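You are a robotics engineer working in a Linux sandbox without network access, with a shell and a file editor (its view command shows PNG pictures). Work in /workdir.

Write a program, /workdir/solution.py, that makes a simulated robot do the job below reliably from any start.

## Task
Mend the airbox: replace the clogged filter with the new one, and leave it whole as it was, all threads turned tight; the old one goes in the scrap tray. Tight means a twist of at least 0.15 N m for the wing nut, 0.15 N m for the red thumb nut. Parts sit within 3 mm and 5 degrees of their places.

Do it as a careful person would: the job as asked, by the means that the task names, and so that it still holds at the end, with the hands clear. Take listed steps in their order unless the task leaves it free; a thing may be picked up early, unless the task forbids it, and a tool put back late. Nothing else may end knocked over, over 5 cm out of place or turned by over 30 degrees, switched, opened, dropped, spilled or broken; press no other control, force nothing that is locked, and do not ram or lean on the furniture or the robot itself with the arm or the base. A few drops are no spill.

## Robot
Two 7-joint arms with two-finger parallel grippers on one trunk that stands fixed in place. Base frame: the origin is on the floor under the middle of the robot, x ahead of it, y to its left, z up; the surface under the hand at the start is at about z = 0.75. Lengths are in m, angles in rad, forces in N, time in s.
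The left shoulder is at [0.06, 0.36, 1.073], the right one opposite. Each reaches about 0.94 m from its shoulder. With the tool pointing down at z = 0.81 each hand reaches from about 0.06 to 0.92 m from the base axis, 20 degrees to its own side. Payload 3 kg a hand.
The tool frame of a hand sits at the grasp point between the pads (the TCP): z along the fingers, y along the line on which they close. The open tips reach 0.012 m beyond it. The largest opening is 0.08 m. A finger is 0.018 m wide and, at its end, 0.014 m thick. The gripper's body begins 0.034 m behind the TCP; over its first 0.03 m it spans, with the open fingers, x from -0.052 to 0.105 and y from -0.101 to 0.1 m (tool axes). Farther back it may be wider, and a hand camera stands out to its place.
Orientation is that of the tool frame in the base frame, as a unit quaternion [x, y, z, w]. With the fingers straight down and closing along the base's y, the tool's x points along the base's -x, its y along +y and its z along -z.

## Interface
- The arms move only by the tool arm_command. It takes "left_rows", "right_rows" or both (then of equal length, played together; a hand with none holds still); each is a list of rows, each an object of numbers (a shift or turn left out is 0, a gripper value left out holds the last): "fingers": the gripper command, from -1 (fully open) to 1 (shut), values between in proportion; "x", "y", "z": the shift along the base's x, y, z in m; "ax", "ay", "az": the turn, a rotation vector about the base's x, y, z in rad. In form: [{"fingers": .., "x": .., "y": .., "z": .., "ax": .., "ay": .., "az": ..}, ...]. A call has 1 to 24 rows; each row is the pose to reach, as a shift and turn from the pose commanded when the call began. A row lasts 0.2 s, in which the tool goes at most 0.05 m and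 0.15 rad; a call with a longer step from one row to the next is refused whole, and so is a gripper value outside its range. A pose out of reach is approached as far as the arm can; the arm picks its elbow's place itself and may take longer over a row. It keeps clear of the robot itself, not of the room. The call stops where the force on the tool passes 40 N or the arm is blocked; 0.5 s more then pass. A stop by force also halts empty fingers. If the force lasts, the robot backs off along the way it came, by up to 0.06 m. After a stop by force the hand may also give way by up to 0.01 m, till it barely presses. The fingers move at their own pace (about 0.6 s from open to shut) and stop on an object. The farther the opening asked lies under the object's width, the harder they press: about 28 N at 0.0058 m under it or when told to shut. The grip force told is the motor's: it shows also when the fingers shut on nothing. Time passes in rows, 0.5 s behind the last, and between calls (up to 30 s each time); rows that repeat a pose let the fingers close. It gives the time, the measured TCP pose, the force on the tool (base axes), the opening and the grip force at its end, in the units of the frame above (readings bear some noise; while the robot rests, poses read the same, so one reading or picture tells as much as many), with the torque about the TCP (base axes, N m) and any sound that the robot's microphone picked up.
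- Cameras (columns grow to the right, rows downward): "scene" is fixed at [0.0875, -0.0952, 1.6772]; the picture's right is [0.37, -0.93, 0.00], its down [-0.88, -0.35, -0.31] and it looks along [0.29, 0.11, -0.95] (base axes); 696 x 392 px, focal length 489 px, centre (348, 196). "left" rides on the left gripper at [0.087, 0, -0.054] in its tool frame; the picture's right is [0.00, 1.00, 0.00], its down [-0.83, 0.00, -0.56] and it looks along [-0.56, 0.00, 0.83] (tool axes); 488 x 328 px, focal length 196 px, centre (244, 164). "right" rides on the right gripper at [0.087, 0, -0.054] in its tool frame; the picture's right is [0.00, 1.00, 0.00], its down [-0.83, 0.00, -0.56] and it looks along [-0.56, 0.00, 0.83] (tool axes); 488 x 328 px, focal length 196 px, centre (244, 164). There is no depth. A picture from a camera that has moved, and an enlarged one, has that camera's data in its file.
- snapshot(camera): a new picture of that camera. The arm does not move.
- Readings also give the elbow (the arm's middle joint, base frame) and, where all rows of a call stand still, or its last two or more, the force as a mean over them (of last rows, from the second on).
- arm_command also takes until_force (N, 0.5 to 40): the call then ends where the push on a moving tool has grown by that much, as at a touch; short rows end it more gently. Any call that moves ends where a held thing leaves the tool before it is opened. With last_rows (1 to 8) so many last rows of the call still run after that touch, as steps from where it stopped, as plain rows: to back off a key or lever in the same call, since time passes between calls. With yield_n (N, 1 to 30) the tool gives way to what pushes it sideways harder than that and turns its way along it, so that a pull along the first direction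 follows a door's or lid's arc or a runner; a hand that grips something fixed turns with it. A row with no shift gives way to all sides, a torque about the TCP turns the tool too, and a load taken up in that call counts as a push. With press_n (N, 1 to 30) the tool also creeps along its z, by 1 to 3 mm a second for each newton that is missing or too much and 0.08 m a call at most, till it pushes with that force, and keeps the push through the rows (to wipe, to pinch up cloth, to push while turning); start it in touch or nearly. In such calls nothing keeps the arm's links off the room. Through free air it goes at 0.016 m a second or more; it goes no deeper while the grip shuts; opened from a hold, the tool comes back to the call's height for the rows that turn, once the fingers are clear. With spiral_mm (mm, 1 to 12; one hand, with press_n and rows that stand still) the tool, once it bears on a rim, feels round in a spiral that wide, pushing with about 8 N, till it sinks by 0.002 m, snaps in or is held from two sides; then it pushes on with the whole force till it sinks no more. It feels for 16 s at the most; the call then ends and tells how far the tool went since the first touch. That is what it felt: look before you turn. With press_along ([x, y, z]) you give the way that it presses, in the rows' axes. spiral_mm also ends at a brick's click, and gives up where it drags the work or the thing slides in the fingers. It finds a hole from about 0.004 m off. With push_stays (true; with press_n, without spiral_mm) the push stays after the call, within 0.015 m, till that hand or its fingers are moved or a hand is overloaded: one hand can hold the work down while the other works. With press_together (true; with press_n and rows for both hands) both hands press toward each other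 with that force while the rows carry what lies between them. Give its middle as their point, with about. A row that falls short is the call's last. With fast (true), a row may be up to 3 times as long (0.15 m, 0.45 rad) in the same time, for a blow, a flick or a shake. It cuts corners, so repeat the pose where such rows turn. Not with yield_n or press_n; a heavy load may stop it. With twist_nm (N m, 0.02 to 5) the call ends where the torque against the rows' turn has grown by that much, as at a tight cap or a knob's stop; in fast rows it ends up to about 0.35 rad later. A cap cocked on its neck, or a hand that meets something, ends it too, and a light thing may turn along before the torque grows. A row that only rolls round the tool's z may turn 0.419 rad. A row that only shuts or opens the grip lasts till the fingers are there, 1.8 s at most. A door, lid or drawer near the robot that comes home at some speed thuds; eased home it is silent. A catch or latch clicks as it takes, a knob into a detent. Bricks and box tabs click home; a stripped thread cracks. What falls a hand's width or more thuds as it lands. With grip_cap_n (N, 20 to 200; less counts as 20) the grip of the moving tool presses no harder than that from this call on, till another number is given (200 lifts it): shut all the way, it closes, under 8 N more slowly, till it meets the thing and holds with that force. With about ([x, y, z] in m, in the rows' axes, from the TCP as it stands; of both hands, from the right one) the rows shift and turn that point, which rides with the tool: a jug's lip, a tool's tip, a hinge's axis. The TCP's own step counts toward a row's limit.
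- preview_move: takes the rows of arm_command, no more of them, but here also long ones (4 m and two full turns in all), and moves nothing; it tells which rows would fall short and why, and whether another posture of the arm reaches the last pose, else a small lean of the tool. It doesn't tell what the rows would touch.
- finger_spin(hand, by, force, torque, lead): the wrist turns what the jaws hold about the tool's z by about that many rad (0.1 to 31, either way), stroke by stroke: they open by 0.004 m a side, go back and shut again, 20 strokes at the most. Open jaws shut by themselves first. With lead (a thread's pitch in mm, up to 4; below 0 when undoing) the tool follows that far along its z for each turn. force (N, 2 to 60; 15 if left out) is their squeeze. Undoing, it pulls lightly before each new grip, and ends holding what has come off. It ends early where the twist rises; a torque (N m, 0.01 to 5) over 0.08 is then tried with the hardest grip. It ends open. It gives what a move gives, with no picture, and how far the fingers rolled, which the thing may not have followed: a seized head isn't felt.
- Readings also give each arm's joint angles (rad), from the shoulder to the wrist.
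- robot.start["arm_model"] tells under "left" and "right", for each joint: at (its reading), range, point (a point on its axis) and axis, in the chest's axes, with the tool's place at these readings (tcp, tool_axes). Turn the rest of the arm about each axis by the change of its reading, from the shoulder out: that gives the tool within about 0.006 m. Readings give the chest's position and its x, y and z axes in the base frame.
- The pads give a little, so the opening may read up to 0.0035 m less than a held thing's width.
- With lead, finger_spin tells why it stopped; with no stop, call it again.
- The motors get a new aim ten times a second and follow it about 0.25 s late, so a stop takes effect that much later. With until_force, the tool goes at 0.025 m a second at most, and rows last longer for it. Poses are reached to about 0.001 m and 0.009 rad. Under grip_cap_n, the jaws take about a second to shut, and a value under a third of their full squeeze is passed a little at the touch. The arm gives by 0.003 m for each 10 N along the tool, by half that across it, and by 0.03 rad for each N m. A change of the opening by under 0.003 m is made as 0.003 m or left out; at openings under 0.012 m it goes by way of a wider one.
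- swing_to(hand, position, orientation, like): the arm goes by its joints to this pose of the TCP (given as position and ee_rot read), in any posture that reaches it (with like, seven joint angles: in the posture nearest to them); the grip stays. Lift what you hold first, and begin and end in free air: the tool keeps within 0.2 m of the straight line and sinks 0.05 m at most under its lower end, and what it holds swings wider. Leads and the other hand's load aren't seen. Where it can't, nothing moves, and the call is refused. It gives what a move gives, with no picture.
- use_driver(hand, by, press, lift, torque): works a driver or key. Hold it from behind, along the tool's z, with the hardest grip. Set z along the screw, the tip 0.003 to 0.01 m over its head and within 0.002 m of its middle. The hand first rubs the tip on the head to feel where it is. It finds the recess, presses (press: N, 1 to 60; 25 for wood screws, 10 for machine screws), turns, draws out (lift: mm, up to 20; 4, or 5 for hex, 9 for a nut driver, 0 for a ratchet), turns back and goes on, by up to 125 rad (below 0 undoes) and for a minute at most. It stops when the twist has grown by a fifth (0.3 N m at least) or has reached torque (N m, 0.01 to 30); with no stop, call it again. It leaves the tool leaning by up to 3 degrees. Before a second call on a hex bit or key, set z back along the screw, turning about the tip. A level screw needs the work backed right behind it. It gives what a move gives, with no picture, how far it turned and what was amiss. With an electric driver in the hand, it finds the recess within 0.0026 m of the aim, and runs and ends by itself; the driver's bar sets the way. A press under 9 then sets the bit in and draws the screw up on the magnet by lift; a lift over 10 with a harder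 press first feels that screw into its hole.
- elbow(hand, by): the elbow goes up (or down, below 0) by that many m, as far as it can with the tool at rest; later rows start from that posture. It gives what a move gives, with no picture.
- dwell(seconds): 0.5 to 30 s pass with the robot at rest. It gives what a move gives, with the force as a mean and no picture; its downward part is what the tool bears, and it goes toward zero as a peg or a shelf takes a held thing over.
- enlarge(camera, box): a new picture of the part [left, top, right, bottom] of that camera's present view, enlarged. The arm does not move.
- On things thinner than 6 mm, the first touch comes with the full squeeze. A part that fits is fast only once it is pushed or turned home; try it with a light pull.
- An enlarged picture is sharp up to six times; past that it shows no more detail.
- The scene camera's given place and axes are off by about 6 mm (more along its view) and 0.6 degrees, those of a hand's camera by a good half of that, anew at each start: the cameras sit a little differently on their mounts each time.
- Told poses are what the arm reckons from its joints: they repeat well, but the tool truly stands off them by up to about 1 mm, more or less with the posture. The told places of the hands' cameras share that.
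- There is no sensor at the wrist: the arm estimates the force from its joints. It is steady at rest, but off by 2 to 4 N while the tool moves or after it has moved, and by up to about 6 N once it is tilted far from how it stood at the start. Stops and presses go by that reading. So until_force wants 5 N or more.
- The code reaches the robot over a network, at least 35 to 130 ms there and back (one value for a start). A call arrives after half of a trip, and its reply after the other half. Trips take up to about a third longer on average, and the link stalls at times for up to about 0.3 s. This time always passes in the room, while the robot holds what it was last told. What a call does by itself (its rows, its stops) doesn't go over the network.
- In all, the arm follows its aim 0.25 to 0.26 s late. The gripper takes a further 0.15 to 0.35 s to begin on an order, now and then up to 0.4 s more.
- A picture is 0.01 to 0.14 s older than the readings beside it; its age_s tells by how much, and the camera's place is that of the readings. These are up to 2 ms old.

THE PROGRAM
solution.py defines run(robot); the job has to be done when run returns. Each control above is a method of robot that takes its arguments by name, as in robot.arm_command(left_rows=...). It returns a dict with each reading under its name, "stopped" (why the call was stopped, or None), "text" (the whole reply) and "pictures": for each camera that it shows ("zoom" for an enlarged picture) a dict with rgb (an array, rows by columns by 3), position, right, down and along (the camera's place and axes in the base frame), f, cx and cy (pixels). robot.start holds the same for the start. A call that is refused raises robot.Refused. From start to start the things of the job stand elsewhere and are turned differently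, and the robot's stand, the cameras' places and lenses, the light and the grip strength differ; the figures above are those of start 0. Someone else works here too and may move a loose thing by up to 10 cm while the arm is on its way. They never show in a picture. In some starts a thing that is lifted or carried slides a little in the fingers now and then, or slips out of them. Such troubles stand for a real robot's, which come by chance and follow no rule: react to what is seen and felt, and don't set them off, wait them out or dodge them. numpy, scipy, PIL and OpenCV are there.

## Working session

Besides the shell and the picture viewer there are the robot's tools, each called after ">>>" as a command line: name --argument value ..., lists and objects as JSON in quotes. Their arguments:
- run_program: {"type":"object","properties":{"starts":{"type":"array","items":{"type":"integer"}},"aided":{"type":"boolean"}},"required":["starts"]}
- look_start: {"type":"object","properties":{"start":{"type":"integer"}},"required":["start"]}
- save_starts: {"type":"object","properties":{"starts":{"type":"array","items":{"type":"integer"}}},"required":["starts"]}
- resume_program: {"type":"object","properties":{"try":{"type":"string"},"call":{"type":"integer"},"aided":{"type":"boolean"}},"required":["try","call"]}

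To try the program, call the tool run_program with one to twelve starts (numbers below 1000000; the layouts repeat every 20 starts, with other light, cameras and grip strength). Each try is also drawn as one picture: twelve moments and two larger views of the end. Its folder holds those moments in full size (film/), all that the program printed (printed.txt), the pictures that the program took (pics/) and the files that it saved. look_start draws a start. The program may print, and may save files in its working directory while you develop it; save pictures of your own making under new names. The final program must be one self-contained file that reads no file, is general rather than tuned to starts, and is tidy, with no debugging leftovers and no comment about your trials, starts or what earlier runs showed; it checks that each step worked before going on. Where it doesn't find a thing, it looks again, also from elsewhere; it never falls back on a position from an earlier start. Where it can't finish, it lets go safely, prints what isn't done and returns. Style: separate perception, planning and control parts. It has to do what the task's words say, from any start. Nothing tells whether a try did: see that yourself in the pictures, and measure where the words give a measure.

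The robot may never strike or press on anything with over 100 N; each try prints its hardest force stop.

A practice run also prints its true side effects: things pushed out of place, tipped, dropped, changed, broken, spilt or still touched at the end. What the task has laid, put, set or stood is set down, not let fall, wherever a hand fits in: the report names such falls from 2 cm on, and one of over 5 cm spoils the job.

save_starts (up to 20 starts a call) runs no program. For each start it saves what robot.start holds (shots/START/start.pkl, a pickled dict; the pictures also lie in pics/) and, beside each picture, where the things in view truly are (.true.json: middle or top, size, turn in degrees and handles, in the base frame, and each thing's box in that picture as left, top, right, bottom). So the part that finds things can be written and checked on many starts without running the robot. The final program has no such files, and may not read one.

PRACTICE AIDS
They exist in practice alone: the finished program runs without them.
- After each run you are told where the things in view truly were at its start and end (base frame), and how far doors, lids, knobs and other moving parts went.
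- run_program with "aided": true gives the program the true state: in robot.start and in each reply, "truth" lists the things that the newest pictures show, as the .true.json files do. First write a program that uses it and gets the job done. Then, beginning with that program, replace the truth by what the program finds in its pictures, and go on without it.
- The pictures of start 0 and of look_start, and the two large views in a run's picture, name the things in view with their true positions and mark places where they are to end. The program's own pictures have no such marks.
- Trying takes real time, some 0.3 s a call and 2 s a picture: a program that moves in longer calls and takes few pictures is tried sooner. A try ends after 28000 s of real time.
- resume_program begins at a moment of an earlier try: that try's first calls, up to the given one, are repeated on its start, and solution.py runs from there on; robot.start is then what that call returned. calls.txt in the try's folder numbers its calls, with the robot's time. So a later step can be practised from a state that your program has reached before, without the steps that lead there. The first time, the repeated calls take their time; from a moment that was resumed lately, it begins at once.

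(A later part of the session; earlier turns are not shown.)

>>> run_program --starts '[120,121,122,123,124,125,126,127,128,129,130,131]' --aided true

```text
start 120: the program ran to its end; ended at 1404 s after 846 calls; force stops 0; side effects: none; picture: runs/054_start120/film.png
truly, at the start (base frame, m): air filter housing middle [0.377, -0.069, 0.795], turned -103.0 degrees; new filter middle [0.349, -0.277, 0.779], turned -87.0 degrees; housing cover middle [0.364, -0.065, 0.836], turned -103.0 degrees; red thumb nut middle [0.382, 0.012, 0.833], turned -103.0 degrees; red thumb nut middle [0.345, -0.143, 0.833], turned -103.0 degrees; scrap tray top [0.348, 0.138, 0.754], turned -95.0 degrees; airbox leaflet middle [0.647, -0.074, 0.883], turned -96.0 degrees; scrap tray middle [0.348, 0.138, 0.765], turned -95.0 degrees
truly, at the end (base frame, m): air filter housing middle [0.374, -0.068, 0.795], turned -108.0 degrees; new filter middle [0.361, -0.064, 0.783], turned -164.0 degrees; housing cover middle [0.361, -0.063, 0.836], turned -108.0 degrees; red thumb nut middle [0.385, 0.013, 0.833], turned 95.0 degrees; red thumb nut middle [0.337, -0.14, 0.833], turned 97.0 degrees; clogged filter middle [0.348, 0.137, 0.783], turned -90.0 degrees; scrap tray top [0.348, 0.138, 0.754], turned -95.0 degrees
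The end plate has slipped out of the fingers.
Looking for the end plate.
The wing nut has slipped out of the fingers.
Looking for the wing nut.
The wing nut bears 0.32 N m.
The cover has slipped out of the fingers.
Looking for the cover.
The right thumb nut bears 0.27 N m.
The left thumb nut bears 0.27 N m.
The airbox is mended.
cpu 209

start 121: the program ran to its end; ended at 1616 s after 932 calls; force stops 0; side effects: none; picture: runs/054_start121/film.png
truly, at the start (base frame, m): air filter housing middle [0.394, -0.065, 0.795], turned -104.0 degrees; new filter middle [0.385, -0.295, 0.779], turned -45.0 degrees; housing cover middle [0.38, -0.062, 0.836], turned -104.0 degrees; red thumb nut middle [0.4, 0.016, 0.833], turned -104.0 degrees; red thumb nut middle [0.361, -0.14, 0.833], turned -104.0 degrees; scrap tray top [0.413, 0.193, 0.754], turned -81.0 degrees; airbox leaflet middle [0.656, 0.054, 0.883], turned -86.0 degrees; scrap tray middle [0.413, 0.193, 0.765], turned -81.0 degrees
truly, at the end (base frame, m): air filter housing middle [0.393, -0.067, 0.795], turned -103.0 degrees; housing cover middle [0.379, -0.064, 0.836], turned -104.0 degrees; red thumb nut middle [0.398, 0.014, 0.833], turned 103.0 degrees; red thumb nut middle [0.36, -0.141, 0.833], turned 86.0 degrees; clogged filter middle [0.414, 0.193, 0.783], turned -90.0 degrees; scrap tray top [0.413, 0.193, 0.754], turned -81.0 degrees
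The cover has slipped out of the fingers.
Looking for the cover.
The end plate has slipped out of the fingers.
Looking for the end plate.
The wing nut has slipped out of the fingers.
Looking for the wing nut.
The wing nut has slipped out of the fingers.
Looking for the wing nut.
The wing nut bears 0.30 N m.
The right thumb nut bears 0.21 N m.
The left thumb nut bears 0.31 N m.
The airbox is mended.
cpu 485

start 122: the program ran to its end; ended at 1129 s after 731 calls; force stops 0; side effects: none; picture: runs/054_start122/film.png
truly, at the start (base frame, m): air filter housing middle [0.469, -0.102, 0.795], turned -83.0 degrees; new filter middle [0.507, -0.424, 0.779], turned -100.0 degrees; housing cover middle [0.455, -0.103, 0.836], turned -83.0 degrees; red thumb nut middle [0.446, -0.024, 0.833], turned -83.0 degrees; red thumb nut middle [0.464, -0.183, 0.833], turned -83.0 degrees; scrap tray top [0.423, 0.146, 0.754], turned -64.0 degrees; scrap tray middle [0.423, 0.146, 0.765], turned -64.0 degrees; airbox leaflet middle [0.746, -0.084, 0.883], turned -83.0 degrees
truly, at the end (base frame, m): air filter housing middle [0.462, -0.099, 0.795], turned -83.0 degrees; new filter middle [0.448, -0.101, 0.783], turned -79.0 degrees; housing cover middle [0.448, -0.101, 0.836], turned -83.0 degrees; red thumb nut middle [0.438, -0.022, 0.833], turned 148.0 degrees; red thumb nut middle [0.458, -0.18, 0.833], turned 111.0 degrees; clogged filter middle [0.422, 0.145, 0.783], turned -90.0 degrees; scrap tray top [0.423, 0.146, 0.754], turned -64.0 degrees
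The right thumb nut has slipped out of the fingers.
Looking for the right thumb nut.
The wing nut bears 0.33 N m.
The right thumb nut bears 0.32 N m.
The left thumb nut bears 0.21 N m.
The airbox is mended.
cpu 72

start 123: the program ran to its end; ended at 1939 s after 1017 calls; force stops 0; side effects: none; picture: runs/054_start123/film.png
truly, at the start (base frame, m): air filter housing middle [0.369, 0.045, 0.795], turned -92.0 degrees; new filter middle [0.424, -0.173, 0.779], turned 11.0 degrees; housing cover middle [0.355, 0.045, 0.836], turned -92.0 degrees; red thumb nut middle [0.358, 0.125, 0.833], turned -92.0 degrees; red thumb nut middle [0.352, -0.034, 0.833], turned -92.0 degrees; scrap tray top [0.381, 0.297, 0.754], turned -100.0 degrees; scrap tray middle [0.381, 0.297, 0.765], turned -100.0 degrees; airbox leaflet middle [0.6, 0.126, 0.883], turned -83.0 degrees
truly, at the end (base frame, m): air filter housing middle [0.385, -0.05, 0.795], turned -92.0 degrees; housing cover middle [0.371, -0.05, 0.836], turned -92.0 degrees; red thumb nut middle [0.373, 0.03, 0.833], turned -13.0 degrees; red thumb nut middle [0.368, -0.13, 0.833], turned -170.0 degrees; clogged filter middle [0.38, 0.296, 0.783], turned -90.0 degrees; scrap tray top [0.381, 0.297, 0.754], turned -100.0 degrees
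The cover has slipped out of the fingers.
Looking for the cover.
Looking for the wing nut.
Looking for the new filter.
The wing nut bears 0.28 N m.
The cover has slipped out of the fingers.
Looking for the cover.
The right thumb nut bears 0.25 N m.
The left thumb nut bears 0.27 N m.
The airbox is mended.
cpu 738

start 124: the program ran to its end; ended at 1662 s after 1004 calls; force stops 1, the hardest at 40 N; side effects: none; picture: runs/054_start124/film.png
truly, at the start (base frame, m): air filter housing middle [0.531, 0.0, 0.795], turned -102.0 degrees; new filter middle [0.561, -0.269, 0.779], turned 127.0 degrees; housing cover middle [0.517, 0.003, 0.836], turned -102.0 degrees; red thumb nut middle [0.534, 0.081, 0.833], turned -102.0 degrees; red thumb nut middle [0.5, -0.075, 0.833], turned -102.0 degrees; scrap tray top [0.535, 0.227, 0.754], turned -123.0 degrees; scrap tray middle [0.535, 0.227, 0.765], turned -123.0 degrees; airbox leaflet middle [0.816, -0.068, 0.883], turned -85.0 degrees
truly, at the end (base frame, m): air filter housing middle [0.532, 0.001, 0.795], turned -100.0 degrees; new filter middle [0.518, 0.004, 0.783], turned 116.0 degrees; filter end plate middle [0.519, 0.003, 0.819], turned -100.0 degrees; housing cover middle [0.505, -0.403, 0.766], turned -14.0 degrees; wing nut middle [0.549, -0.209, 0.756], turned 0.0 degrees; red thumb nut middle [0.444, 0.273, 0.759], turned 114.0 degrees; red thumb nut middle [0.448, -0.236, 0.761], turned 138.0 degrees; clogged filter middle [0.534, 0.226, 0.783], turned -90.0 degrees; scrap tray top [0.535, 0.227, 0.754], turned -123.0 degrees
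The cover has slipped out of the fingers.
Looking for the cover.
The wing nut has slipped out of the fingers.
Looking for the wing nut.
Looking for the wing nut.
Looking for the wing nut.
Looking for the wing nut.
Looking for the wing nut.
The wing nut has slipped out of the fingers.
Looking for the wing nut.
The wing nut has slipped out of the fingers.
Looking for the wing nut.
Stopped: the wing nut could not be put in its place.
Not done: fit the wing nut; fit the cover; fit the right thumb nut; fit the left thumb nut.
cpu 445

start 125: the program ran to its end; ended at 1447 s after 812 calls; force stops 0; side effects: none; picture: runs/054_start125/film.png
truly, at the start (base frame, m): air filter housing middle [0.486, -0.03, 0.795], turned -93.0 degrees; new filter middle [0.572, -0.237, 0.779], turned -133.0 degrees; housing cover middle [0.472, -0.03, 0.836], turned -93.0 degrees; red thumb nut middle [0.476, 0.05, 0.833], turned -93.0 degrees; red thumb nut middle [0.468, -0.11, 0.833], turned -93.0 degrees; scrap tray top [0.502, 0.164, 0.754], turned -84.0 degrees; scrap tray middle [0.502, 0.164, 0.765], turned -84.0 degrees; airbox leaflet middle [0.701, 0.099, 0.883], turned -93.0 degrees
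truly, at the end (base frame, m): air filter housing middle [0.499, -0.063, 0.795], turned -99.0 degrees; new filter middle [0.485, -0.061, 0.783], turned -113.0 degrees; housing cover middle [0.484, -0.061, 0.836], turned -99.0 degrees; red thumb nut middle [0.497, 0.018, 0.833], turned 177.0 degrees; red thumb nut middle [0.472, -0.14, 0.833], turned -117.0 degrees; clogged filter middle [0.501, 0.164, 0.783], turned -90.0 degrees; scrap tray top [0.502, 0.164, 0.754], turned -84.0 degrees
The cover has slipped out of the fingers.
Looking for the cover.
Looking for the wing nut.
The wing nut has slipped out of the fingers.
Looking for the wing nut.
The wing nut bears 0.28 N m.
The right thumb nut bears 0.33 N m.
The left thumb nut bears 0.26 N m.
The airbox is mended.
cpu 355

start 126: the program ran to its end; ended at 600 s after 328 calls; force stops 1, the hardest at 40 N; side effects: none; picture: runs/054_start126/film.png
truly, at the start (base frame, m): air filter housing middle [0.358, -0.081, 0.795], turned -100.0 degrees; new filter middle [0.355, -0.277, 0.779], turned -106.0 degrees; housing cover middle [0.344, -0.079, 0.836], turned -100.0 degrees; red thumb nut middle [0.359, 0.0, 0.833], turned -100.0 degrees; red thumb nut middle [0.33, -0.157, 0.833], turned -100.0 degrees; airbox leaflet middle [0.607, -0.136, 0.883], turned -93.0 degrees; scrap tray middle [0.391, 0.166, 0.765], turned -86.0 degrees
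truly, at the end (base frame, m): 
Stopped: there is no room to put the end plate down.
Not done: take off the end plate; put the clogged filter in the tray; fit the new filter; fit the end plate; fit the wing nut; fit the cover; fit the right thumb nut; fit the left thumb nut.
cpu 36

start 127: the program ran to its end; ended at 396 s after 239 calls; force stops 0; side effects: none; picture: runs/054_start127/film.png
truly, at the start (base frame, m): air filter housing middle [0.445, -0.007, 0.795], turned -70.0 degrees; new filter middle [0.383, -0.252, 0.779], turned 170.0 degrees; housing cover middle [0.431, -0.012, 0.836], turned -70.0 degrees; red thumb nut middle [0.405, 0.064, 0.833], turned -70.0 degrees; red thumb nut middle [0.458, -0.087, 0.833], turned -70.0 degrees; scrap tray top [0.474, 0.258, 0.754], turned -92.0 degrees; airbox leaflet middle [0.689, 0.116, 0.883], turned -92.0 degrees; scrap tray middle [0.474, 0.258, 0.765], turned -92.0 degrees
truly, at the end (base frame, m): air filter housing middle [0.446, -0.007, 0.795], turned -70.0 degrees; new filter middle [0.383, -0.252, 0.779], turned 170.0 degrees; housing cover middle [0.432, -0.011, 0.836], turned -70.0 degrees; red thumb nut middle [0.402, -0.276, 0.817], turned -147.0 degrees; red thumb nut middle [0.36, 0.231, 0.759], turned 140.0 degrees; scrap tray top [0.474, 0.258, 0.754], turned -92.0 degrees; scrap tray middle [0.474, 0.258, 0.765], turned -92.0 degrees; airbox leaflet middle [0.689, 0.116, 0.883], turned -92.0 degrees
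The left thumb nut has slipped out of the fingers.
Looking for the left thumb nut.
Stopped: the left thumb nut was not found.
Not done: take off the left thumb nut; take off the cover; take off the wing nut; take off the end plate; put the clogged filter in the tray; fit the new filter; fit the end plate; fit the wing nut; fit the cover; fit the right thumb nut; fit the left thumb nut.
cpu 40

start 128: the program ran to its end; ended at 1524 s after 618 calls; force stops 0; side effects: none; picture: runs/054_start128/film.png
truly, at the start (base frame, m): air filter housing middle [0.501, -0.119, 0.795], turned -100.0 degrees; new filter middle [0.567, -0.348, 0.779], turned -44.0 degrees; housing cover middle [0.487, -0.117, 0.836], turned -100.0 degrees; red thumb nut middle [0.501, -0.038, 0.833], turned -100.0 degrees; red thumb nut middle [0.474, -0.195, 0.833], turned -100.0 degrees; scrap tray top [0.48, 0.136, 0.754], turned -76.0 degrees; airbox leaflet middle [0.78, -0.191, 0.883], turned -87.0 degrees; scrap tray middle [0.48, 0.136, 0.765], turned -76.0 degrees
truly, at the end (base frame, m): air filter housing middle [0.502, -0.118, 0.795], turned -98.0 degrees; new filter middle [0.567, -0.348, 0.779], turned -44.0 degrees; filter end plate middle [0.594, 0.081, 0.758], turned 66.0 degrees; housing cover middle [0.415, -0.367, 0.766], turned -90.0 degrees; wing nut middle [0.57, 0.127, 0.758], turned -74.0 degrees; red thumb nut middle [0.529, -0.49, 0.759], turned 81.0 degrees; red thumb nut middle [0.439, -0.519, 0.759], turned 50.0 degrees; clogged filter middle [0.488, -0.116, 0.783], turned -98.0 degrees; scrap tray top [0.48, 0.136, 0.754], turned -76.0 degrees
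The cover has slipped out of the fingers.
Looking for the cover.
The end plate has slipped out of the fingers.
Looking for the end plate.
Stopped: the end plate was not found.
Not done: take off the end plate; put the clogged filter in the tray; fit the new filter; fit the end plate; fit the wing nut; fit the cover; fit the right thumb nut; fit the left thumb nut.
cpu 873

start 129: the program ran to its end; ended at 1715 s after 959 calls; force stops 0; side effects: none; picture: runs/054_start129/film.png
truly, at the start (base frame, m): air filter housing middle [0.394, -0.027, 0.795], turned -104.0 degrees; new filter middle [0.366, -0.311, 0.779], turned 11.0 degrees; housing cover middle [0.38, -0.024, 0.836], turned -104.0 degrees; red thumb nut middle [0.399, 0.054, 0.833], turned -104.0 degrees; red thumb nut middle [0.361, -0.101, 0.833], turned -104.0 degrees; scrap tray top [0.364, 0.261, 0.754], turned -86.0 degrees; airbox leaflet middle [0.667, -0.066, 0.883], turned -102.0 degrees; scrap tray middle [0.364, 0.261, 0.765], turned -86.0 degrees
truly, at the end (base frame, m): air filter housing middle [0.394, -0.029, 0.795], turned -106.0 degrees; housing cover middle [0.381, -0.025, 0.836], turned -106.0 degrees; red thumb nut middle [0.402, 0.052, 0.833], turned -52.0 degrees; red thumb nut middle [0.359, -0.102, 0.833], turned 115.0 degrees; clogged filter middle [0.365, 0.261, 0.783], turned -90.0 degrees; scrap tray top [0.364, 0.261, 0.754], turned -86.0 degrees
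The left thumb nut has slipped out of the fingers.
Looking for the left thumb nut.
The end plate has slipped out of the fingers.
Looking for the end plate.
The end plate has slipped out of the fingers.
Looking for the end plate.
Looking for the end plate.
The wing nut bears 0.28 N m.
The cover has slipped out of the fingers.
Looking for the cover.
The right thumb nut bears 0.28 N m.
The left thumb nut bears 0.28 N m.
The airbox is mended.
cpu 471

start 130: the program ran to its end; ended at 1162 s after 767 calls; force stops 0; side effects: none; picture: runs/054_start130/film.png
truly, at the start (base frame, m): air filter housing middle [0.374, -0.01, 0.795], turned -98.0 degrees; new filter middle [0.393, -0.202, 0.779], turned 155.0 degrees; housing cover middle [0.36, -0.009, 0.836], turned -98.0 degrees; red thumb nut middle [0.371, 0.071, 0.833], turned -98.0 degrees; red thumb nut middle [0.35, -0.088, 0.833], turned -98.0 degrees; scrap tray top [0.43, 0.308, 0.754], turned -99.0 degrees; scrap tray middle [0.43, 0.308, 0.765], turned -99.0 degrees; airbox leaflet middle [0.616, -0.027, 0.883], turned -91.0 degrees
truly, at the end (base frame, m): air filter housing middle [0.373, -0.011, 0.795], turned -96.0 degrees; new filter middle [0.359, -0.01, 0.783], turned -145.0 degrees; filter end plate middle [0.358, -0.009, 0.819], turned -91.0 degrees; housing cover middle [0.398, -0.347, 0.766], turned 0.0 degrees; wing nut middle [0.307, 0.218, 0.756], turned 56.0 degrees; red thumb nut middle [0.309, 0.328, 0.759], turned 140.0 degrees; red thumb nut middle [0.503, 0.222, 0.759], turned 113.0 degrees; clogged filter middle [0.431, 0.308, 0.783], turned -90.0 degrees; scrap tray top [0.43, 0.308, 0.754], turned -99.0 degrees; scrap tray middle [0.43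, 0.308, 0.765], turned -99.0 degrees; airbox leaflet middle [0.616, -0.027, 0.883], turned -91.0 degrees
The wing nut has slipped out of the fingers.
Looking for the wing nut.
The end plate has slipped out of the fingers.
Looking for the end plate.
Looking for the wing nut.
Looking for the wing nut.
Stopped: no safe way for the hand.
Not done: take off the end plate; take off the new filter; recover the wing nut; fit the new filter; fit the end plate; fit the wing nut; fit the cover; fit the right thumb nut; fit the left thumb nut.
cpu 218

start 131: the program ran to its end; ended at 1779 s after 1078 calls; force stops 0; side effects: none; picture: runs/054_start131/film.png
truly, at the start (base frame, m): air filter housing middle [0.482, 0.052, 0.795], turned -90.0 degrees; new filter middle [0.55, -0.203, 0.779], turned -144.0 degrees; housing cover middle [0.468, 0.051, 0.836], turned -90.0 degrees; red thumb nut middle [0.467, 0.131, 0.833], turned -90.0 degrees; red thumb nut middle [0.468, -0.029, 0.833], turned -90.0 degrees; scrap tray top [0.447, 0.28, 0.754], turned -106.0 degrees; airbox leaflet middle [0.775, 0.01, 0.883], turned -102.0 degrees; scrap tray middle [0.447, 0.28, 0.765], turned -106.0 degrees
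truly, at the end (base frame, m): air filter housing middle [0.481, 0.049, 0.795], turned -91.0 degrees; new filter middle [0.467, 0.05, 0.783], turned -145.0 degrees; housing cover middle [0.466, 0.049, 0.836], turned -91.0 degrees; red thumb nut middle [0.468, 0.13, 0.833], turned 138.0 degrees; red thumb nut middle [0.465, -0.03, 0.833], turned -145.0 degrees; clogged filter middle [0.447, 0.277, 0.783], turned -90.0 degrees; scrap tray top [0.447, 0.28, 0.754], turned -106.0 degrees
The wing nut has slipped out of the fingers.
Looking for the wing nut.
The end plate has slipped out of the fingers.
Looking for the end plate.
The wing nut has slipped out of the fingers.
Looking for the wing nut.
The wing nut bears 0.28 N m.
The cover has slipped out of the fingers.
Looking for the cover.
The cover has slipped out of the fingers.
Looking for the cover.
Looking for the right thumb nut.
The right thumb nut bears 0.28 N m.
The left thumb nut has slipped out of the fingers.
Looking for the left thumb nut.
The left thumb nut bears 0.32 N m.
The airbox is mended.
cpu 548
```

```bash
cd /workdir && tail -62 runs/054_start126/log.txt | grep -v "^  File\|^    " | cut -c1-185
```

```text
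  c288 t544 n1  p[0.2634, 0.2498, 0.8206] y0.00 F[-0.7, -0.7, -2.0] Mz-0.13 w0.0031 g42.2 q0.6,0.0  
  c289 t545 n11 {'until_force': 7} p[0.2635, 0.2506, 0.8115] y0.00 F[-0.6, -1.9, -0.9] Mz-0.16 w0.0031 g42.5 q0.7,0.0 STOP row 4 : force on tool changed by as much as was asked; comma 
down c289 end plate 0.0450 [0.264, 0.251, 0.812, 0.004, -0.0] 0.0025
  c290 t547 n4  p[0.263, 0.2503, 0.8567] y0.00 F[-1.5, -0.1, -1.9] Mz-0.07 w0.0031 g42.2 q0.6,0.0  
TROUBLE c290 Traceback (most recent call last):
<run_path>.Failure: there is no room to put the end plate down

  c291 t550 n10  p[0.5324, 0.2051, 0.856] y-0.00 F[-0.7, 0.3, -2.3] Mz0.14 w0.0031 g41.8 q0.8,-0.0  
  c292 t551 n2  p[0.5332, 0.2048, 0.8113] y-0.00 F[-1.3, 0.5, -1.4] Mz0.04 w0.0031 g42.4 q0.9,-0.0  
hold c294 end plate at[0.533, 0.2042, 0.7986] yaw-0.1 err[16.02  5.16 17.08] tyaw90.0 tilt91 -0.1018 p[ 0.18 -0.69 12.71] r[ 0.   -0.03 -0.  ]
hold c294 end plate at[0.5353, 0.2054, 0.8113] yaw-0.1 err[20.24  6.33 29.54] tyaw90.0 tilt91 0.1507 p[-2.14  0.62  0.02] r[ 0.   14.66  0.  ]
  c295 t554 n1  p[0.5341, 0.2063, 0.8114] y-0.00 F[-3.0, -3.0, 15.8] Mz0.01 w0.0031 g41.7 q0.9,-0.0  
  c296 t555 n9 {'until_force': 7} p[0.5333, 0.2064, 0.8114] y-0.00 F[-0.3, 0.6, 0.5] Mz0.08 w0.0031 g41.9 q0.9,-0.0 STOP row 3 : force on tool changed by as much as was asked; comma 
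  c297 t556 n1  p[0.5334, 0.2048, 0.8205] y-0.00 F[-0.7, -0.4, -3.2] Mz0.09 w0.0031 g41.8 q0.9,-0.0  
  c298 t557 n10 {'until_force': 7} p[0.5334, 0.2049, 0.8113] y-0.00 F[-0.4, 1.3, 0.1] Mz0.01 w0.0031 g42.6 q0.9,-0.0 STOP row 4 : force on tool changed by as much as was asked; comma 
down c298 end plate 0.0445 [0.533, 0.205, 0.811, -0.002, -0.0] 0.0092
  c299 t558 n4  p[0.533, 0.2053, 0.8567] y-0.00 F[0.4, 0.4, -2.1] Mz-0.11 w0.0031 g42.3 q0.8,-0.0  
  c300 t561 n8  p[0.5924, 0.1609, 0.8565] y-1.04 F[-1.6, 0.9, -0.6] Mz-0.05 w0.0031 g42.1 q0.9,-0.2  
  c301 t562 n0 {'hand': 'right', 'by': 0.3} p[0.5927, 0.1608, 0.8561] y-1.04 F[-0.6, 0.1, -1.2] Mz-0.03 w0.0031 g42.2 q0.9,-0.2  
  c302 t563 n2  p[0.5933, 0.1602, 0.8118] y-1.04 F[-0.8, 0.6, -1.4] Mz-0.22 w0.0031 g41.8 q1.0,-0.2  
  c303 t564 n0 {'hand': 'right', 'by': 0.3} p[0.593, 0.1602, 0.8115] y-1.04 F[-0.4, 0.6, -2.0] Mz-0.19 w0.0031 g42.0 q1.0,-0.2  
hold c305 end plate at[0.5913, 0.1647, 0.793] yaw-59.7 err[12.19 -7.76 11.31] tyaw30.0 tilt90 -0.0479 p[ 4.69  0.86 18.51] r[ 0.   13.05 -0.  ]
hold c305 end plate at[0.5953, 0.1568, 0.8105] yaw-59.7 err[ 15.31 -14.21  28.97] tyaw30.0 tilt90 0.0945 p[-4.09  0.26  1.02] r[ 0.   -0.03 -0.  ]
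  c306 t566 n1  p[0.5937, 0.1606, 0.8113] y-1.04 F[-4.3, -3.1, 16.3] Mz-0.16 w0.0031 g42.3 q1.0,-0.2  
  c307 t567 n0 {'hand': 'right', 'by': 0.3} p[0.5938, 0.1606, 0.8113] y-1.04 F[-3.9, -2.7, 15.7] Mz-0.19 w0.0031 g41.9 q1.0,-0.2  
  c308 t568 n9 {'until_force': 7} p[0.5934, 0.161, 0.8111] y-1.05 F[-1.7, 0.2, -0.2] Mz-0.18 w0.0031 g41.5 q1.0,-0.2 STOP row 2 : force on tool changed by as much as was asked; comma 
  c309 t569 n1  p[0.5928, 0.16, 0.8198] y-1.05 F[-1.3, 0.3, -2.8] Mz-0.02 w0.0031 g42.1 q0.9,-0.2  
  c310 t571 n10 {'until_force': 7} p[0.5934, 0.1609, 0.8115] y-1.05 F[0.0, 0.5, 0.6] Mz0.04 w0.0031 g41.7 q1.0,-0.2 STOP row 4 : force on tool changed by as much as was asked; comma 
down c310 end plate 0.0447 [0.593, 0.161, 0.812, -1.049, -0.0] 0.0111
  c311 t572 n4  p[0.5927, 0.16, 0.8565] y-1.05 F[0.4, 1.0, -2.4] Mz0.0 w0.0031 g42.0 q0.9,-0.2  
  c312 t575 n12  p[0.2622, 0.25, 0.857] y-0.00 F[-0.9, -0.5, -1.8] Mz-0.01 w0.0031 g41.9 q0.6,0.1  
  c313 t576 n2  p[0.2626, 0.25, 0.8114] y-0.01 F[-1.8, -0.1, -1.3] Mz0.08 w0.0031 g42.4 q0.7,0.1  
hold c315 end plate at[0.258, 0.2504, 0.7933] yaw-0.3 err[11.02  6.43 11.77] tyaw90.0 tilt90 -0.0770 p[ 4.58  0.42 18.13] r[ 0.   -0.03 -0.  ]
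hold c315 end plate at[0.2743, 0.2491, 0.811] yaw-0.3 err[28.01  5.11 29.49] tyaw90.0 tilt90 0.0578 p[-11.66  -0.83   0.37] r[ 0.    5.79 -0.  ]
  c316 t579 n1  p[0.2634, 0.2522, 0.8112] y-0.00 F[0.2, 0.0, 12.8] Mz-0.01 w0.0031 g42.3 q0.7,0.1  
  c317 t580 n9 {'until_force': 7} p[0.2633, 0.251, 0.8111] y-0.00 F[-0.3, -0.6, 0.3] Mz0.04 w0.0031 g41.6 q0.7,0.1 STOP row 2 : force on tool changed by as much as was asked; comma 
  c318 t581 n1  p[0.2627, 0.2497, 0.821] y-0.01 F[-0.5, 0.3, -2.5] Mz-0.02 w0.0031 g41.8 q0.6,0.1  
  c319 t582 n11 {'until_force': 7} p[0.263, 0.2506, 0.8113] y-0.01 F[-0.9, -0.2, -0.1] Mz0.03 w0.0031 g41.8 q0.7,0.1 STOP row 4 : force on tool changed by as much as was asked; comma 
down c319 end plate 0.0448 [0.263, 0.251, 0.811, -0.006, -0.0] 0.0032
  c320 t584 n4  p[0.2625, 0.25, 0.8562] y-0.01 F[-1.1, 0.4, -2.2] Mz-0.04 w0.0031 g41.4 q0.6,0.1  
  c321 t587 n20 {'until_force': 7} p[0.263, 0.2503, 0.811] y0.00 F[-1.3, -0.5, -0.5] Mz0.01 w0.0031 g41.8 q0.7,0.1 STOP row 11 : force on tool changed by as much as was asked; comm 
  c322 t588 n1  p[0.2625, 0.2501, 0.8109] y0.00 F[-1.1, -0.6, -0.7] Mz-0.03 w0.0438 g0.2 q0.7,0.1  
  c323 t590 n4  p[0.2633, 0.2497, 0.8564] y0.00 F[-1.2, 0.5, -3.4] Mz-0.08 w0.0438 g0.1 q0.6,0.1  
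  c324 t592 n7  p[0.2631, 0.2502, 1.0485] y0.01 F[-1.0, -1.0, -1.2] Mz0.0 w0.0438 g0.1 q0.3,0.1  
  c325 t594 n7  p[0.2626, 0.2499, 1.2396] y0.01 F[-1.0, 0.2, -0.6] Mz-0.04 w0.0438 g0.0 q0.3,0.1  
  c326 t596 n10  p[0.3555, -0.0251, 1.2399] y0.01 F[-0.8, 0.6, -2.0] Mz0.12 w0.0438 g0.0 q-0.4,-0.1  
  c327 t599 n10  p[0.4497, -0.3007, 1.2401] y-0.00 F[-0.5, -0.4, -0.9] Mz0.01 w0.0438 g0.1 q-0.6,-0.5  
  c328 t600 n0 {'hand': 'right', 'by': 0.3} p[0.4497, -0.3003, 1.2399] y-0.00 F[-1.8, 0.5, -0.9] Mz-0.07 w0.0438 g0.1 q-0.6,-0.4  
```

```bash
cd /workdir && grep -v "^  c" runs/054_start127/log.txt | sed -n '/INJECT/,$p' | grep -v "^  File\|^    " | sed 's/ H(.*//' | cut -c1-200 | head -20; echo; grep -v "^  c" runs/054_start130/log.txt | sed -n '/^STEP c[0-9]* 9/,$p' | grep -v "^  File\|^    " | sed 's/ H(.*//' | cut -c1-190 | head -50
```

```text
INJECT left thumb nut [0.404, -0.315, 0.896] 
SLIPPED c144 left thumb nut [ 0.4  -0.34  0.9 ] T([0.402, -0.276, 0.817], -147.0, 0)
HUNT c146 left thumb nut
clues c160 left thumb nut [[0.428, -0.3, 0.759]] T([0.402, -0.276, 0.817], -147.0, 0)
examined c168 left thumb nut at[0.4161, -0.2999, 0.7607] yaw-1.4 err[ 13.84 -23.25 -47.28] tyaw-57.0 tilt0 0.0766 [0.4283, -0.2995, 0.759] 0.1448
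clues c169 left thumb nut [] T([0.402, -0.276, 0.817], -147.0, 0)
clues c170 left thumb nut [] T([0.402, -0.276, 0.817], -147.0, 0)
clues c174 left thumb nut [[0.444, -0.264, 0.759], [1.095, -1.036, 0.759]] T([0.402, -0.276, 0.817], -147.0, 0)
examined c181 left thumb nut at[0.4347, -0.2722, 0.7518] yaw153.5 err[ 25.49   7.28 -61.03] tyaw-57.0 tilt0 1.0852 [0.4435, -0.2694, 0.7443] 0.2355
clues c185 left thumb nut [[0.377, -0.304, 0.759]] T([0.402, -0.276, 0.817], -147.0, 0)
examined c193 left thumb nut at[0.3629, -0.302, 0.7383] yaw67.5 err[-36.31 -18.5  -74.56] tyaw-57.0 tilt0 1.0885 [0.3771, -0.3037, 0.759] 0.1364
clues c199 left thumb nut [[0.461, -0.331, 0.759], [0.991, 0.671, 0.759]] T([0.402, -0.276, 0.817], -147.0, 0)
examined c208 left thumb nut at[0.4643, -0.3105, 0.7589] yaw-134.2 err[ 56.77 -40.24 -53.83] tyaw-57.0 tilt0 1.0741 [0.4612, -0.3309, 0.759] 0.0365
clues c212 left thumb nut [[0.406, -0.329, 0.759]] T([0.402, -0.276, 0.817], -147.0, 0)
examined c219 left thumb nut at[0.4222, -0.3226, 0.7487] yaw84.6 err[ 21.06 -37.65 -67.63] tyaw-57.0 tilt0 1.4979 [0.4061, -0.3288, 0.759] 0.0851
clues c224 left thumb nut [] T([0.36, 0.231, 0.759], 140.0, 0)
clues c227 left thumb nut [[0.643, 0.5, 0.759]] T([0.36, 0.231, 0.759], 140.0, 0)
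clues c231 left thumb nut [] T([0.36, 0.231, 0.759], 140.0, 0)
clues c235 left thumb nut [] T([0.36, 0.231, 0.759], 140.0, 0)
TROUBLE c235 Traceback (most recent call last):

STEP c557 9
grip c564 wing nut [0.48, 0.105, 0.764, -0.175, 0.2]
hold c578 wing nut at[0.3143, 0.2202, 0.8004] yaw152.9 err[ 1.33  3.2  -2.15] tyaw146.0 tilt89 0.5917 p[-0.23 -7.67 12.84] r[ 86.03  43.93 -41.54]
down c581 wing nut -0.0036 [0.307, 0.22, 0.77, 1.047, 0.0] 1.6378
examined c590 wing nut at[0.3127, 0.2145, 0.7563] yaw145.7 err[-0.94  0.97  0.38] tyaw146.0 tilt90 1.5562 [0.3058, 0.2185, 0.7546] 0.8284
sight c595 housing at[0.3583, -0.0087, 0.75] yaw-5.6 err[-0.77  0.93  0.  ] tyaw-6.0 tilt0 0.7336
grip c623 wing nut [0.3, 0.223, 0.766, 2.542, 0.75]
HUNT c627 wing nut
STEP c750 4
TROUBLE c763 Traceback (most recent call last):
<run_path>.Blocked: no safe way for the hand
```

```bash
cd /workdir && ls && wc -l src/*.py
```

```text
dev
pics
runs
shots
solution.py
src
start0
    78 src/1_geometry.py
   239 src/2_models.py
   433 src/3_perception.py
   617 src/4_planning.py
   258 src/5_control.py
   894 src/6_job.py
  2519 total
```

```bash
cd /workdir && cat src/5_control.py
```

```text
# ----------------------------------------------------------------------------
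# Control
# ----------------------------------------------------------------------------

FULL_OPENING = 0.08
ROLL_ROW = 0.405
WRIST_MIDDLE = -0.785
GIVE = 0.0003  # metres that the arm gives for each newton along the tool
ROLL_GIVE = 0.03  # radians that it gives for each newton metre


class Failure(Exception):
    """The job cannot go on."""


class Blocked(Failure):
    """There is no way to where the hand should go."""

    def __str__(self):
        return "no safe way for the hand"


class Lost(Failure):
    """A thing is nowhere to be seen, or lies down in the housing, which is deeper than the fingers are long."""

    def __init__(self, thing, how):
        super().__init__(f"the {thing.name} {how}")
        self.thing = thing


class Slipped(Exception):
    """The held part has left the fingers."""


def steps(start, end, most):
    """Even steps from start (left out) to end."""
    return np.linspace(start, end, int(np.ceil(abs(end - start) / most)) + 1)[1:].tolist()


def finger_command(opening):
    return float(np.clip(1 - 2 * opening / FULL_OPENING, -1, 1))


class Arm:
    """One arm, with its last readings and the pose that it is commanded to (aim, aim_yaw)."""

    def __init__(self, robot, side):
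        self.robot, self.side = robot, side
        self.read(robot.start)
        self.aim, self.aim_yaw = self.pose, self.yaw

    def read(self, reply):
        def value(name):
            return np.array(reply[f"{self.side}_{name}"], float)

        self.pose = Pose(value("position"), Rotation.from_quat(value("ee_rot")).as_matrix())
        self.push, self.twist = value("contact_force")[2], value("moment")[2]
        self.opening, self.squeeze = float(value("grip_width")), float(value("grip_force"))
        self.stopped = reply.get("stopped")
        self.joints = q = value("joint angles")
        rough = (q[0] + q[2] - q[4] - q[6]) * (1 if self.side == "right" else -1)
        self.yaw = rough + wrap(self.pose.yaw - rough)
        self.middle_yaw = self.yaw + q[6] - WRIST_MIDDLE

    @property
    def place(self):
        """The aim as (x, y, z, yaw, pitch)."""
        pitch = pitch_of(self.aim)
        return np.r_[self.aim.p, self.aim_yaw, pitch * (abs(pitch) > 0.02)]

    def command(self, rows, goal, goal_yaw, **options):
        """Play the rows. True if they ran to their end."""
        self.read(self.robot.arm_command(**{f"{self.side}_rows": rows}, **options))
        self.aim, self.aim_yaw = goal, goal_yaw
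        short = np.linalg.norm(self.pose.p - goal.p) > 0.012 or abs(self.yaw - goal_yaw) > 0.1
        if self.stopped or short:
            self.aim, self.aim_yaw = self.pose, self.yaw
        return not (self.stopped or short)

    def wait(self, seconds):
        self.read(self.robot.dwell(seconds=seconds))

    def trust_readings(self):
        """In free air the hand stands at its aim: drop an aim that has strayed from the readings."""
        if np.abs(self.pose.p - self.aim.p).max() > 0.0013:
            self.aim, self.aim_yaw = self.pose, self.yaw

    def move(self, goal, step=0.035, **options):
        """Go straight to the place, in rows of at most step metres. True if nothing stopped the hand."""
        start, goal = self.place, np.asarray(goal, float)
        count = int(np.ceil(max(np.linalg.norm((goal - start)[:3]) / step, np.abs(goal - start)[3:].sum() / 0.135, 1)))
        places = np.linspace(start, goal, count + 1)[1:]
        for first in range(0, count, 20):
            rows = []
            for place in places[first:first + 20]:
                pose = hand_at(place)
                values = np.r_[pose.p - self.aim.p, turn_vector(pose.R @ self.aim.R.T)]
                rows.append(dict(zip(("x", "y", "z", "ax", "ay", "az"), values.tolist())))
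            if not self.command(rows, pose, place[3], **options):
                return False
        return True

    def settle_on(self, goal, **options):
        """Like move, but it makes up for how far the hand now stands beside its aim."""
        return self.move(goal + np.r_[np.clip(self.aim.p - self.pose.p, -0.0015, 0.0015), 0, 0], **options)

    def rise(self, height, step=0.015, **options):
        return self.move(raised(self.place, height), step, **options)

    def back_off(self, distance, step=0.015):
        return self.move(backed(self.place, distance), step)

    def roll(self, yaw):
        """Turn the hand about the upright through the TCP."""
        if self.place[4]:
            return self.move(np.r_[self.place[:3], yaw, self.place[4]])
        angle = yaw - self.aim_yaw
        rows = [{"az": a} for a in steps(0, angle, ROLL_ROW)]
        return abs(angle) < 1e-3 or self.command(rows, self.aim.moved(spin=(0, 0, angle)), yaw)

    @property
    def askew(self):
        """Has the upper arm wandered round its own axis? That costs reach."""
        return abs(self.joints[2]) > 1.0

    def keep_elbow_up(self):
        if abs(np.sin(self.joints[1]) * np.sin(self.joints[2])) > 0.12:
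            with suppress(self.robot.Refused):
                self.read(self.robot.elbow(hand=self.side, by=0.3))

    def straighten(self):
        """Go back to the posture with the elbow over the line from shoulder to hand. The hand strays a little on the way."""
        place = self.place * MIRROR[self.side]
        bearing = np.arctan2(*(place[:2] - SHOULDER)[::-1])
        like = [bearing, 0, 0, self.joints[3], 0, self.joints[5], bearing - place[3]]
        try:
            self.read(self.robot.swing_to(hand=self.side, position=self.aim.p.tolist(), like=np.array(like).tolist(),
                                          orientation=Rotation.from_matrix(self.aim.R).as_quat().tolist()))
        except self.robot.Refused:
            return
        self.aim, self.aim_yaw = self.pose, self.yaw

    def grip(self, opening):
        self.command([{"fingers": finger_command(opening)}], self.aim, self.aim_yaw)

    def regrip(self, opening, position, yaw, sweep=0.0, lean=0.0):
        """In one call: go to the position, open, roll to the yaw, shut, and roll by the sweep, leaning with that force."""
        shift = dict(zip("xyz", (position - self.aim.p).tolist()))
        back, sink = yaw - self.aim_yaw, lean * GIVE
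        rows = [shift, {**shift, "fingers": finger_command(opening)}]
        rows += [{**shift, "az": a} for a in steps(0, back, ROLL_ROW)]
        rows += [{**shift, "az": back, "fingers": 1}]
        rows += [{**shift, "z": shift["z"] - sink, "az": a} for a in steps(back, back + sweep, ROLL_ROW)]
        return self.command(rows, Pose(position - sink * UP, turn((0, 0, back + sweep)) @ self.aim.R), yaw + sweep)

    def twist_through(self, angles, lean=None):
        """Roll through the angles, while the hand leans on the work with that force or keeps its height."""
        sink = 0.0 if lean is None else self.aim.p[2] - self.pose.p[2] + lean * GIVE
        return self.command([{"az": a, "z": -sink} for a in angles], self.aim.moved(-sink * UP, (0, 0, angles[-1])),
                            self.aim_yaw + angles[-1])

    def ease_off(self):
        """Stop leaning on the work."""
        self.twist_through([0.0], 0)

    def felt_twist(self):
        """The torque against a clockwise roll, but for an offset: from its reading and from how far the wrist lags."""
        return (self.twist + 2 * (self.yaw - self.aim_yaw) / ROLL_GIVE) / 3

    def feel_in(self, width):
        """Feel round with what the hand holds, which bears on a rim, in a spiral of that width, until it sinks in."""
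        self.command([{}, {}], self.aim, self.aim_yaw, press_n=8, spiral_mm=1000 * width)
        self.aim, self.aim_yaw = self.pose, self.yaw


class Pilot:
    """Moves the working hand clear of all that is known, and watches over what it holds."""

    def __init__(self, arm, world):
        self.arm, self.world, self.knocks = arm, world, 0

    def grips(self, part):
        """Do the fingers stand on something that may be the part?"""
        if part.spread:
            return abs(self.arm.opening - part.width) < 0.0035
        return (0.001 if part is self.world.plate else 0.004) < self.arm.opening < part.ready - 0.004

    def checked(self, went):
        """Pass on how a move ended, unless the held part is gone."""
        part = self.world.held
        if part and not (self.grips(part) and (part.spread or self.arm.squeeze > 10)):
            self.arm.wait(1.5)
            if not self.grips(part):
                print(f"The {part.name} has slipped out of the fingers.")
                raise Slipped
        return went

    def follow(self, way):
        """Go from place to place, in short legs between which the elbow is kept up."""
        arm = self.arm
        for corner in way:
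            if np.linalg.norm(corner[:3] - arm.aim.p) < 0.01 and abs(corner[3] - arm.aim_yaw) > 0.5 and not arm.place[4]:
                if not self.checked(arm.roll(corner[3])):
                    return False
            start = arm.place
            leg = 0.08 if max(abs(start[4]), abs(corner[4])) > 0.15 else 0.36
            length = max(np.linalg.norm((corner - start)[:3]), np.abs(corner - start)[3:].sum() / 4.5)
            for share in steps(0, 1, leg / length) if length > 0.0005 else ():
                if not self.checked(arm.move(start + share * (corner - start), step=0.03)):
                    return False
                arm.keep_elbow_up()
                arm.trust_readings()
        return True

    def try_travel(self, goal):
        """Go to the place over or round all that is known. False if there is no way."""
        arm, world, goal = self.arm, self.world, np.array(goal, float)
        if (np.abs(goal - arm.place) < (0.012, 0.012, 0.012, 0.1, 0.1)).all() and self.follow([goal]):
            return True
        for margin in (0.015, 0.03, 0.05):
            way = route(world, world.obstacles(), hand_balls(arm.opening, world.held, world.hold), arm.place, goal, margin)
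            if way is None:
                return False
            if self.follow(way):
                return True
            if "limit" in (arm.stopped or ""):
                self.recoil()
        return False

    def recoil(self):
        """Rise from something that the hand has run into; give up if that happens again and again."""
        self.knocks += 1
        self.checked(self.arm.rise(0.05, until_force=15))
        if self.knocks > 3:
            raise Failure("the hand keeps running into something that it has not seen")

    def start_afresh(self):
        """Go up into free air and straighten the arm there."""
        if not self.try_travel(free_air(self.world)):
            self.checked(self.arm.rise(0.04, until_force=15))
            self.try_travel(free_air(self.world))
        if self.arm.pose.p[2] > BENCH + 0.2:
            self.arm.straighten()
            note("straightened", self.arm.joints)

    def travel_to_any(self, goals):
        """Go to the first of the places to which there is a way. Gives its number."""
        for afresh in (False, True):
            if afresh:
                self.start_afresh()
            for k, goal in enumerate(goals):
                if self.try_travel(goal):
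                    return k
        raise Blocked

    def travel(self, goal):
        self.travel_to_any([goal])
```

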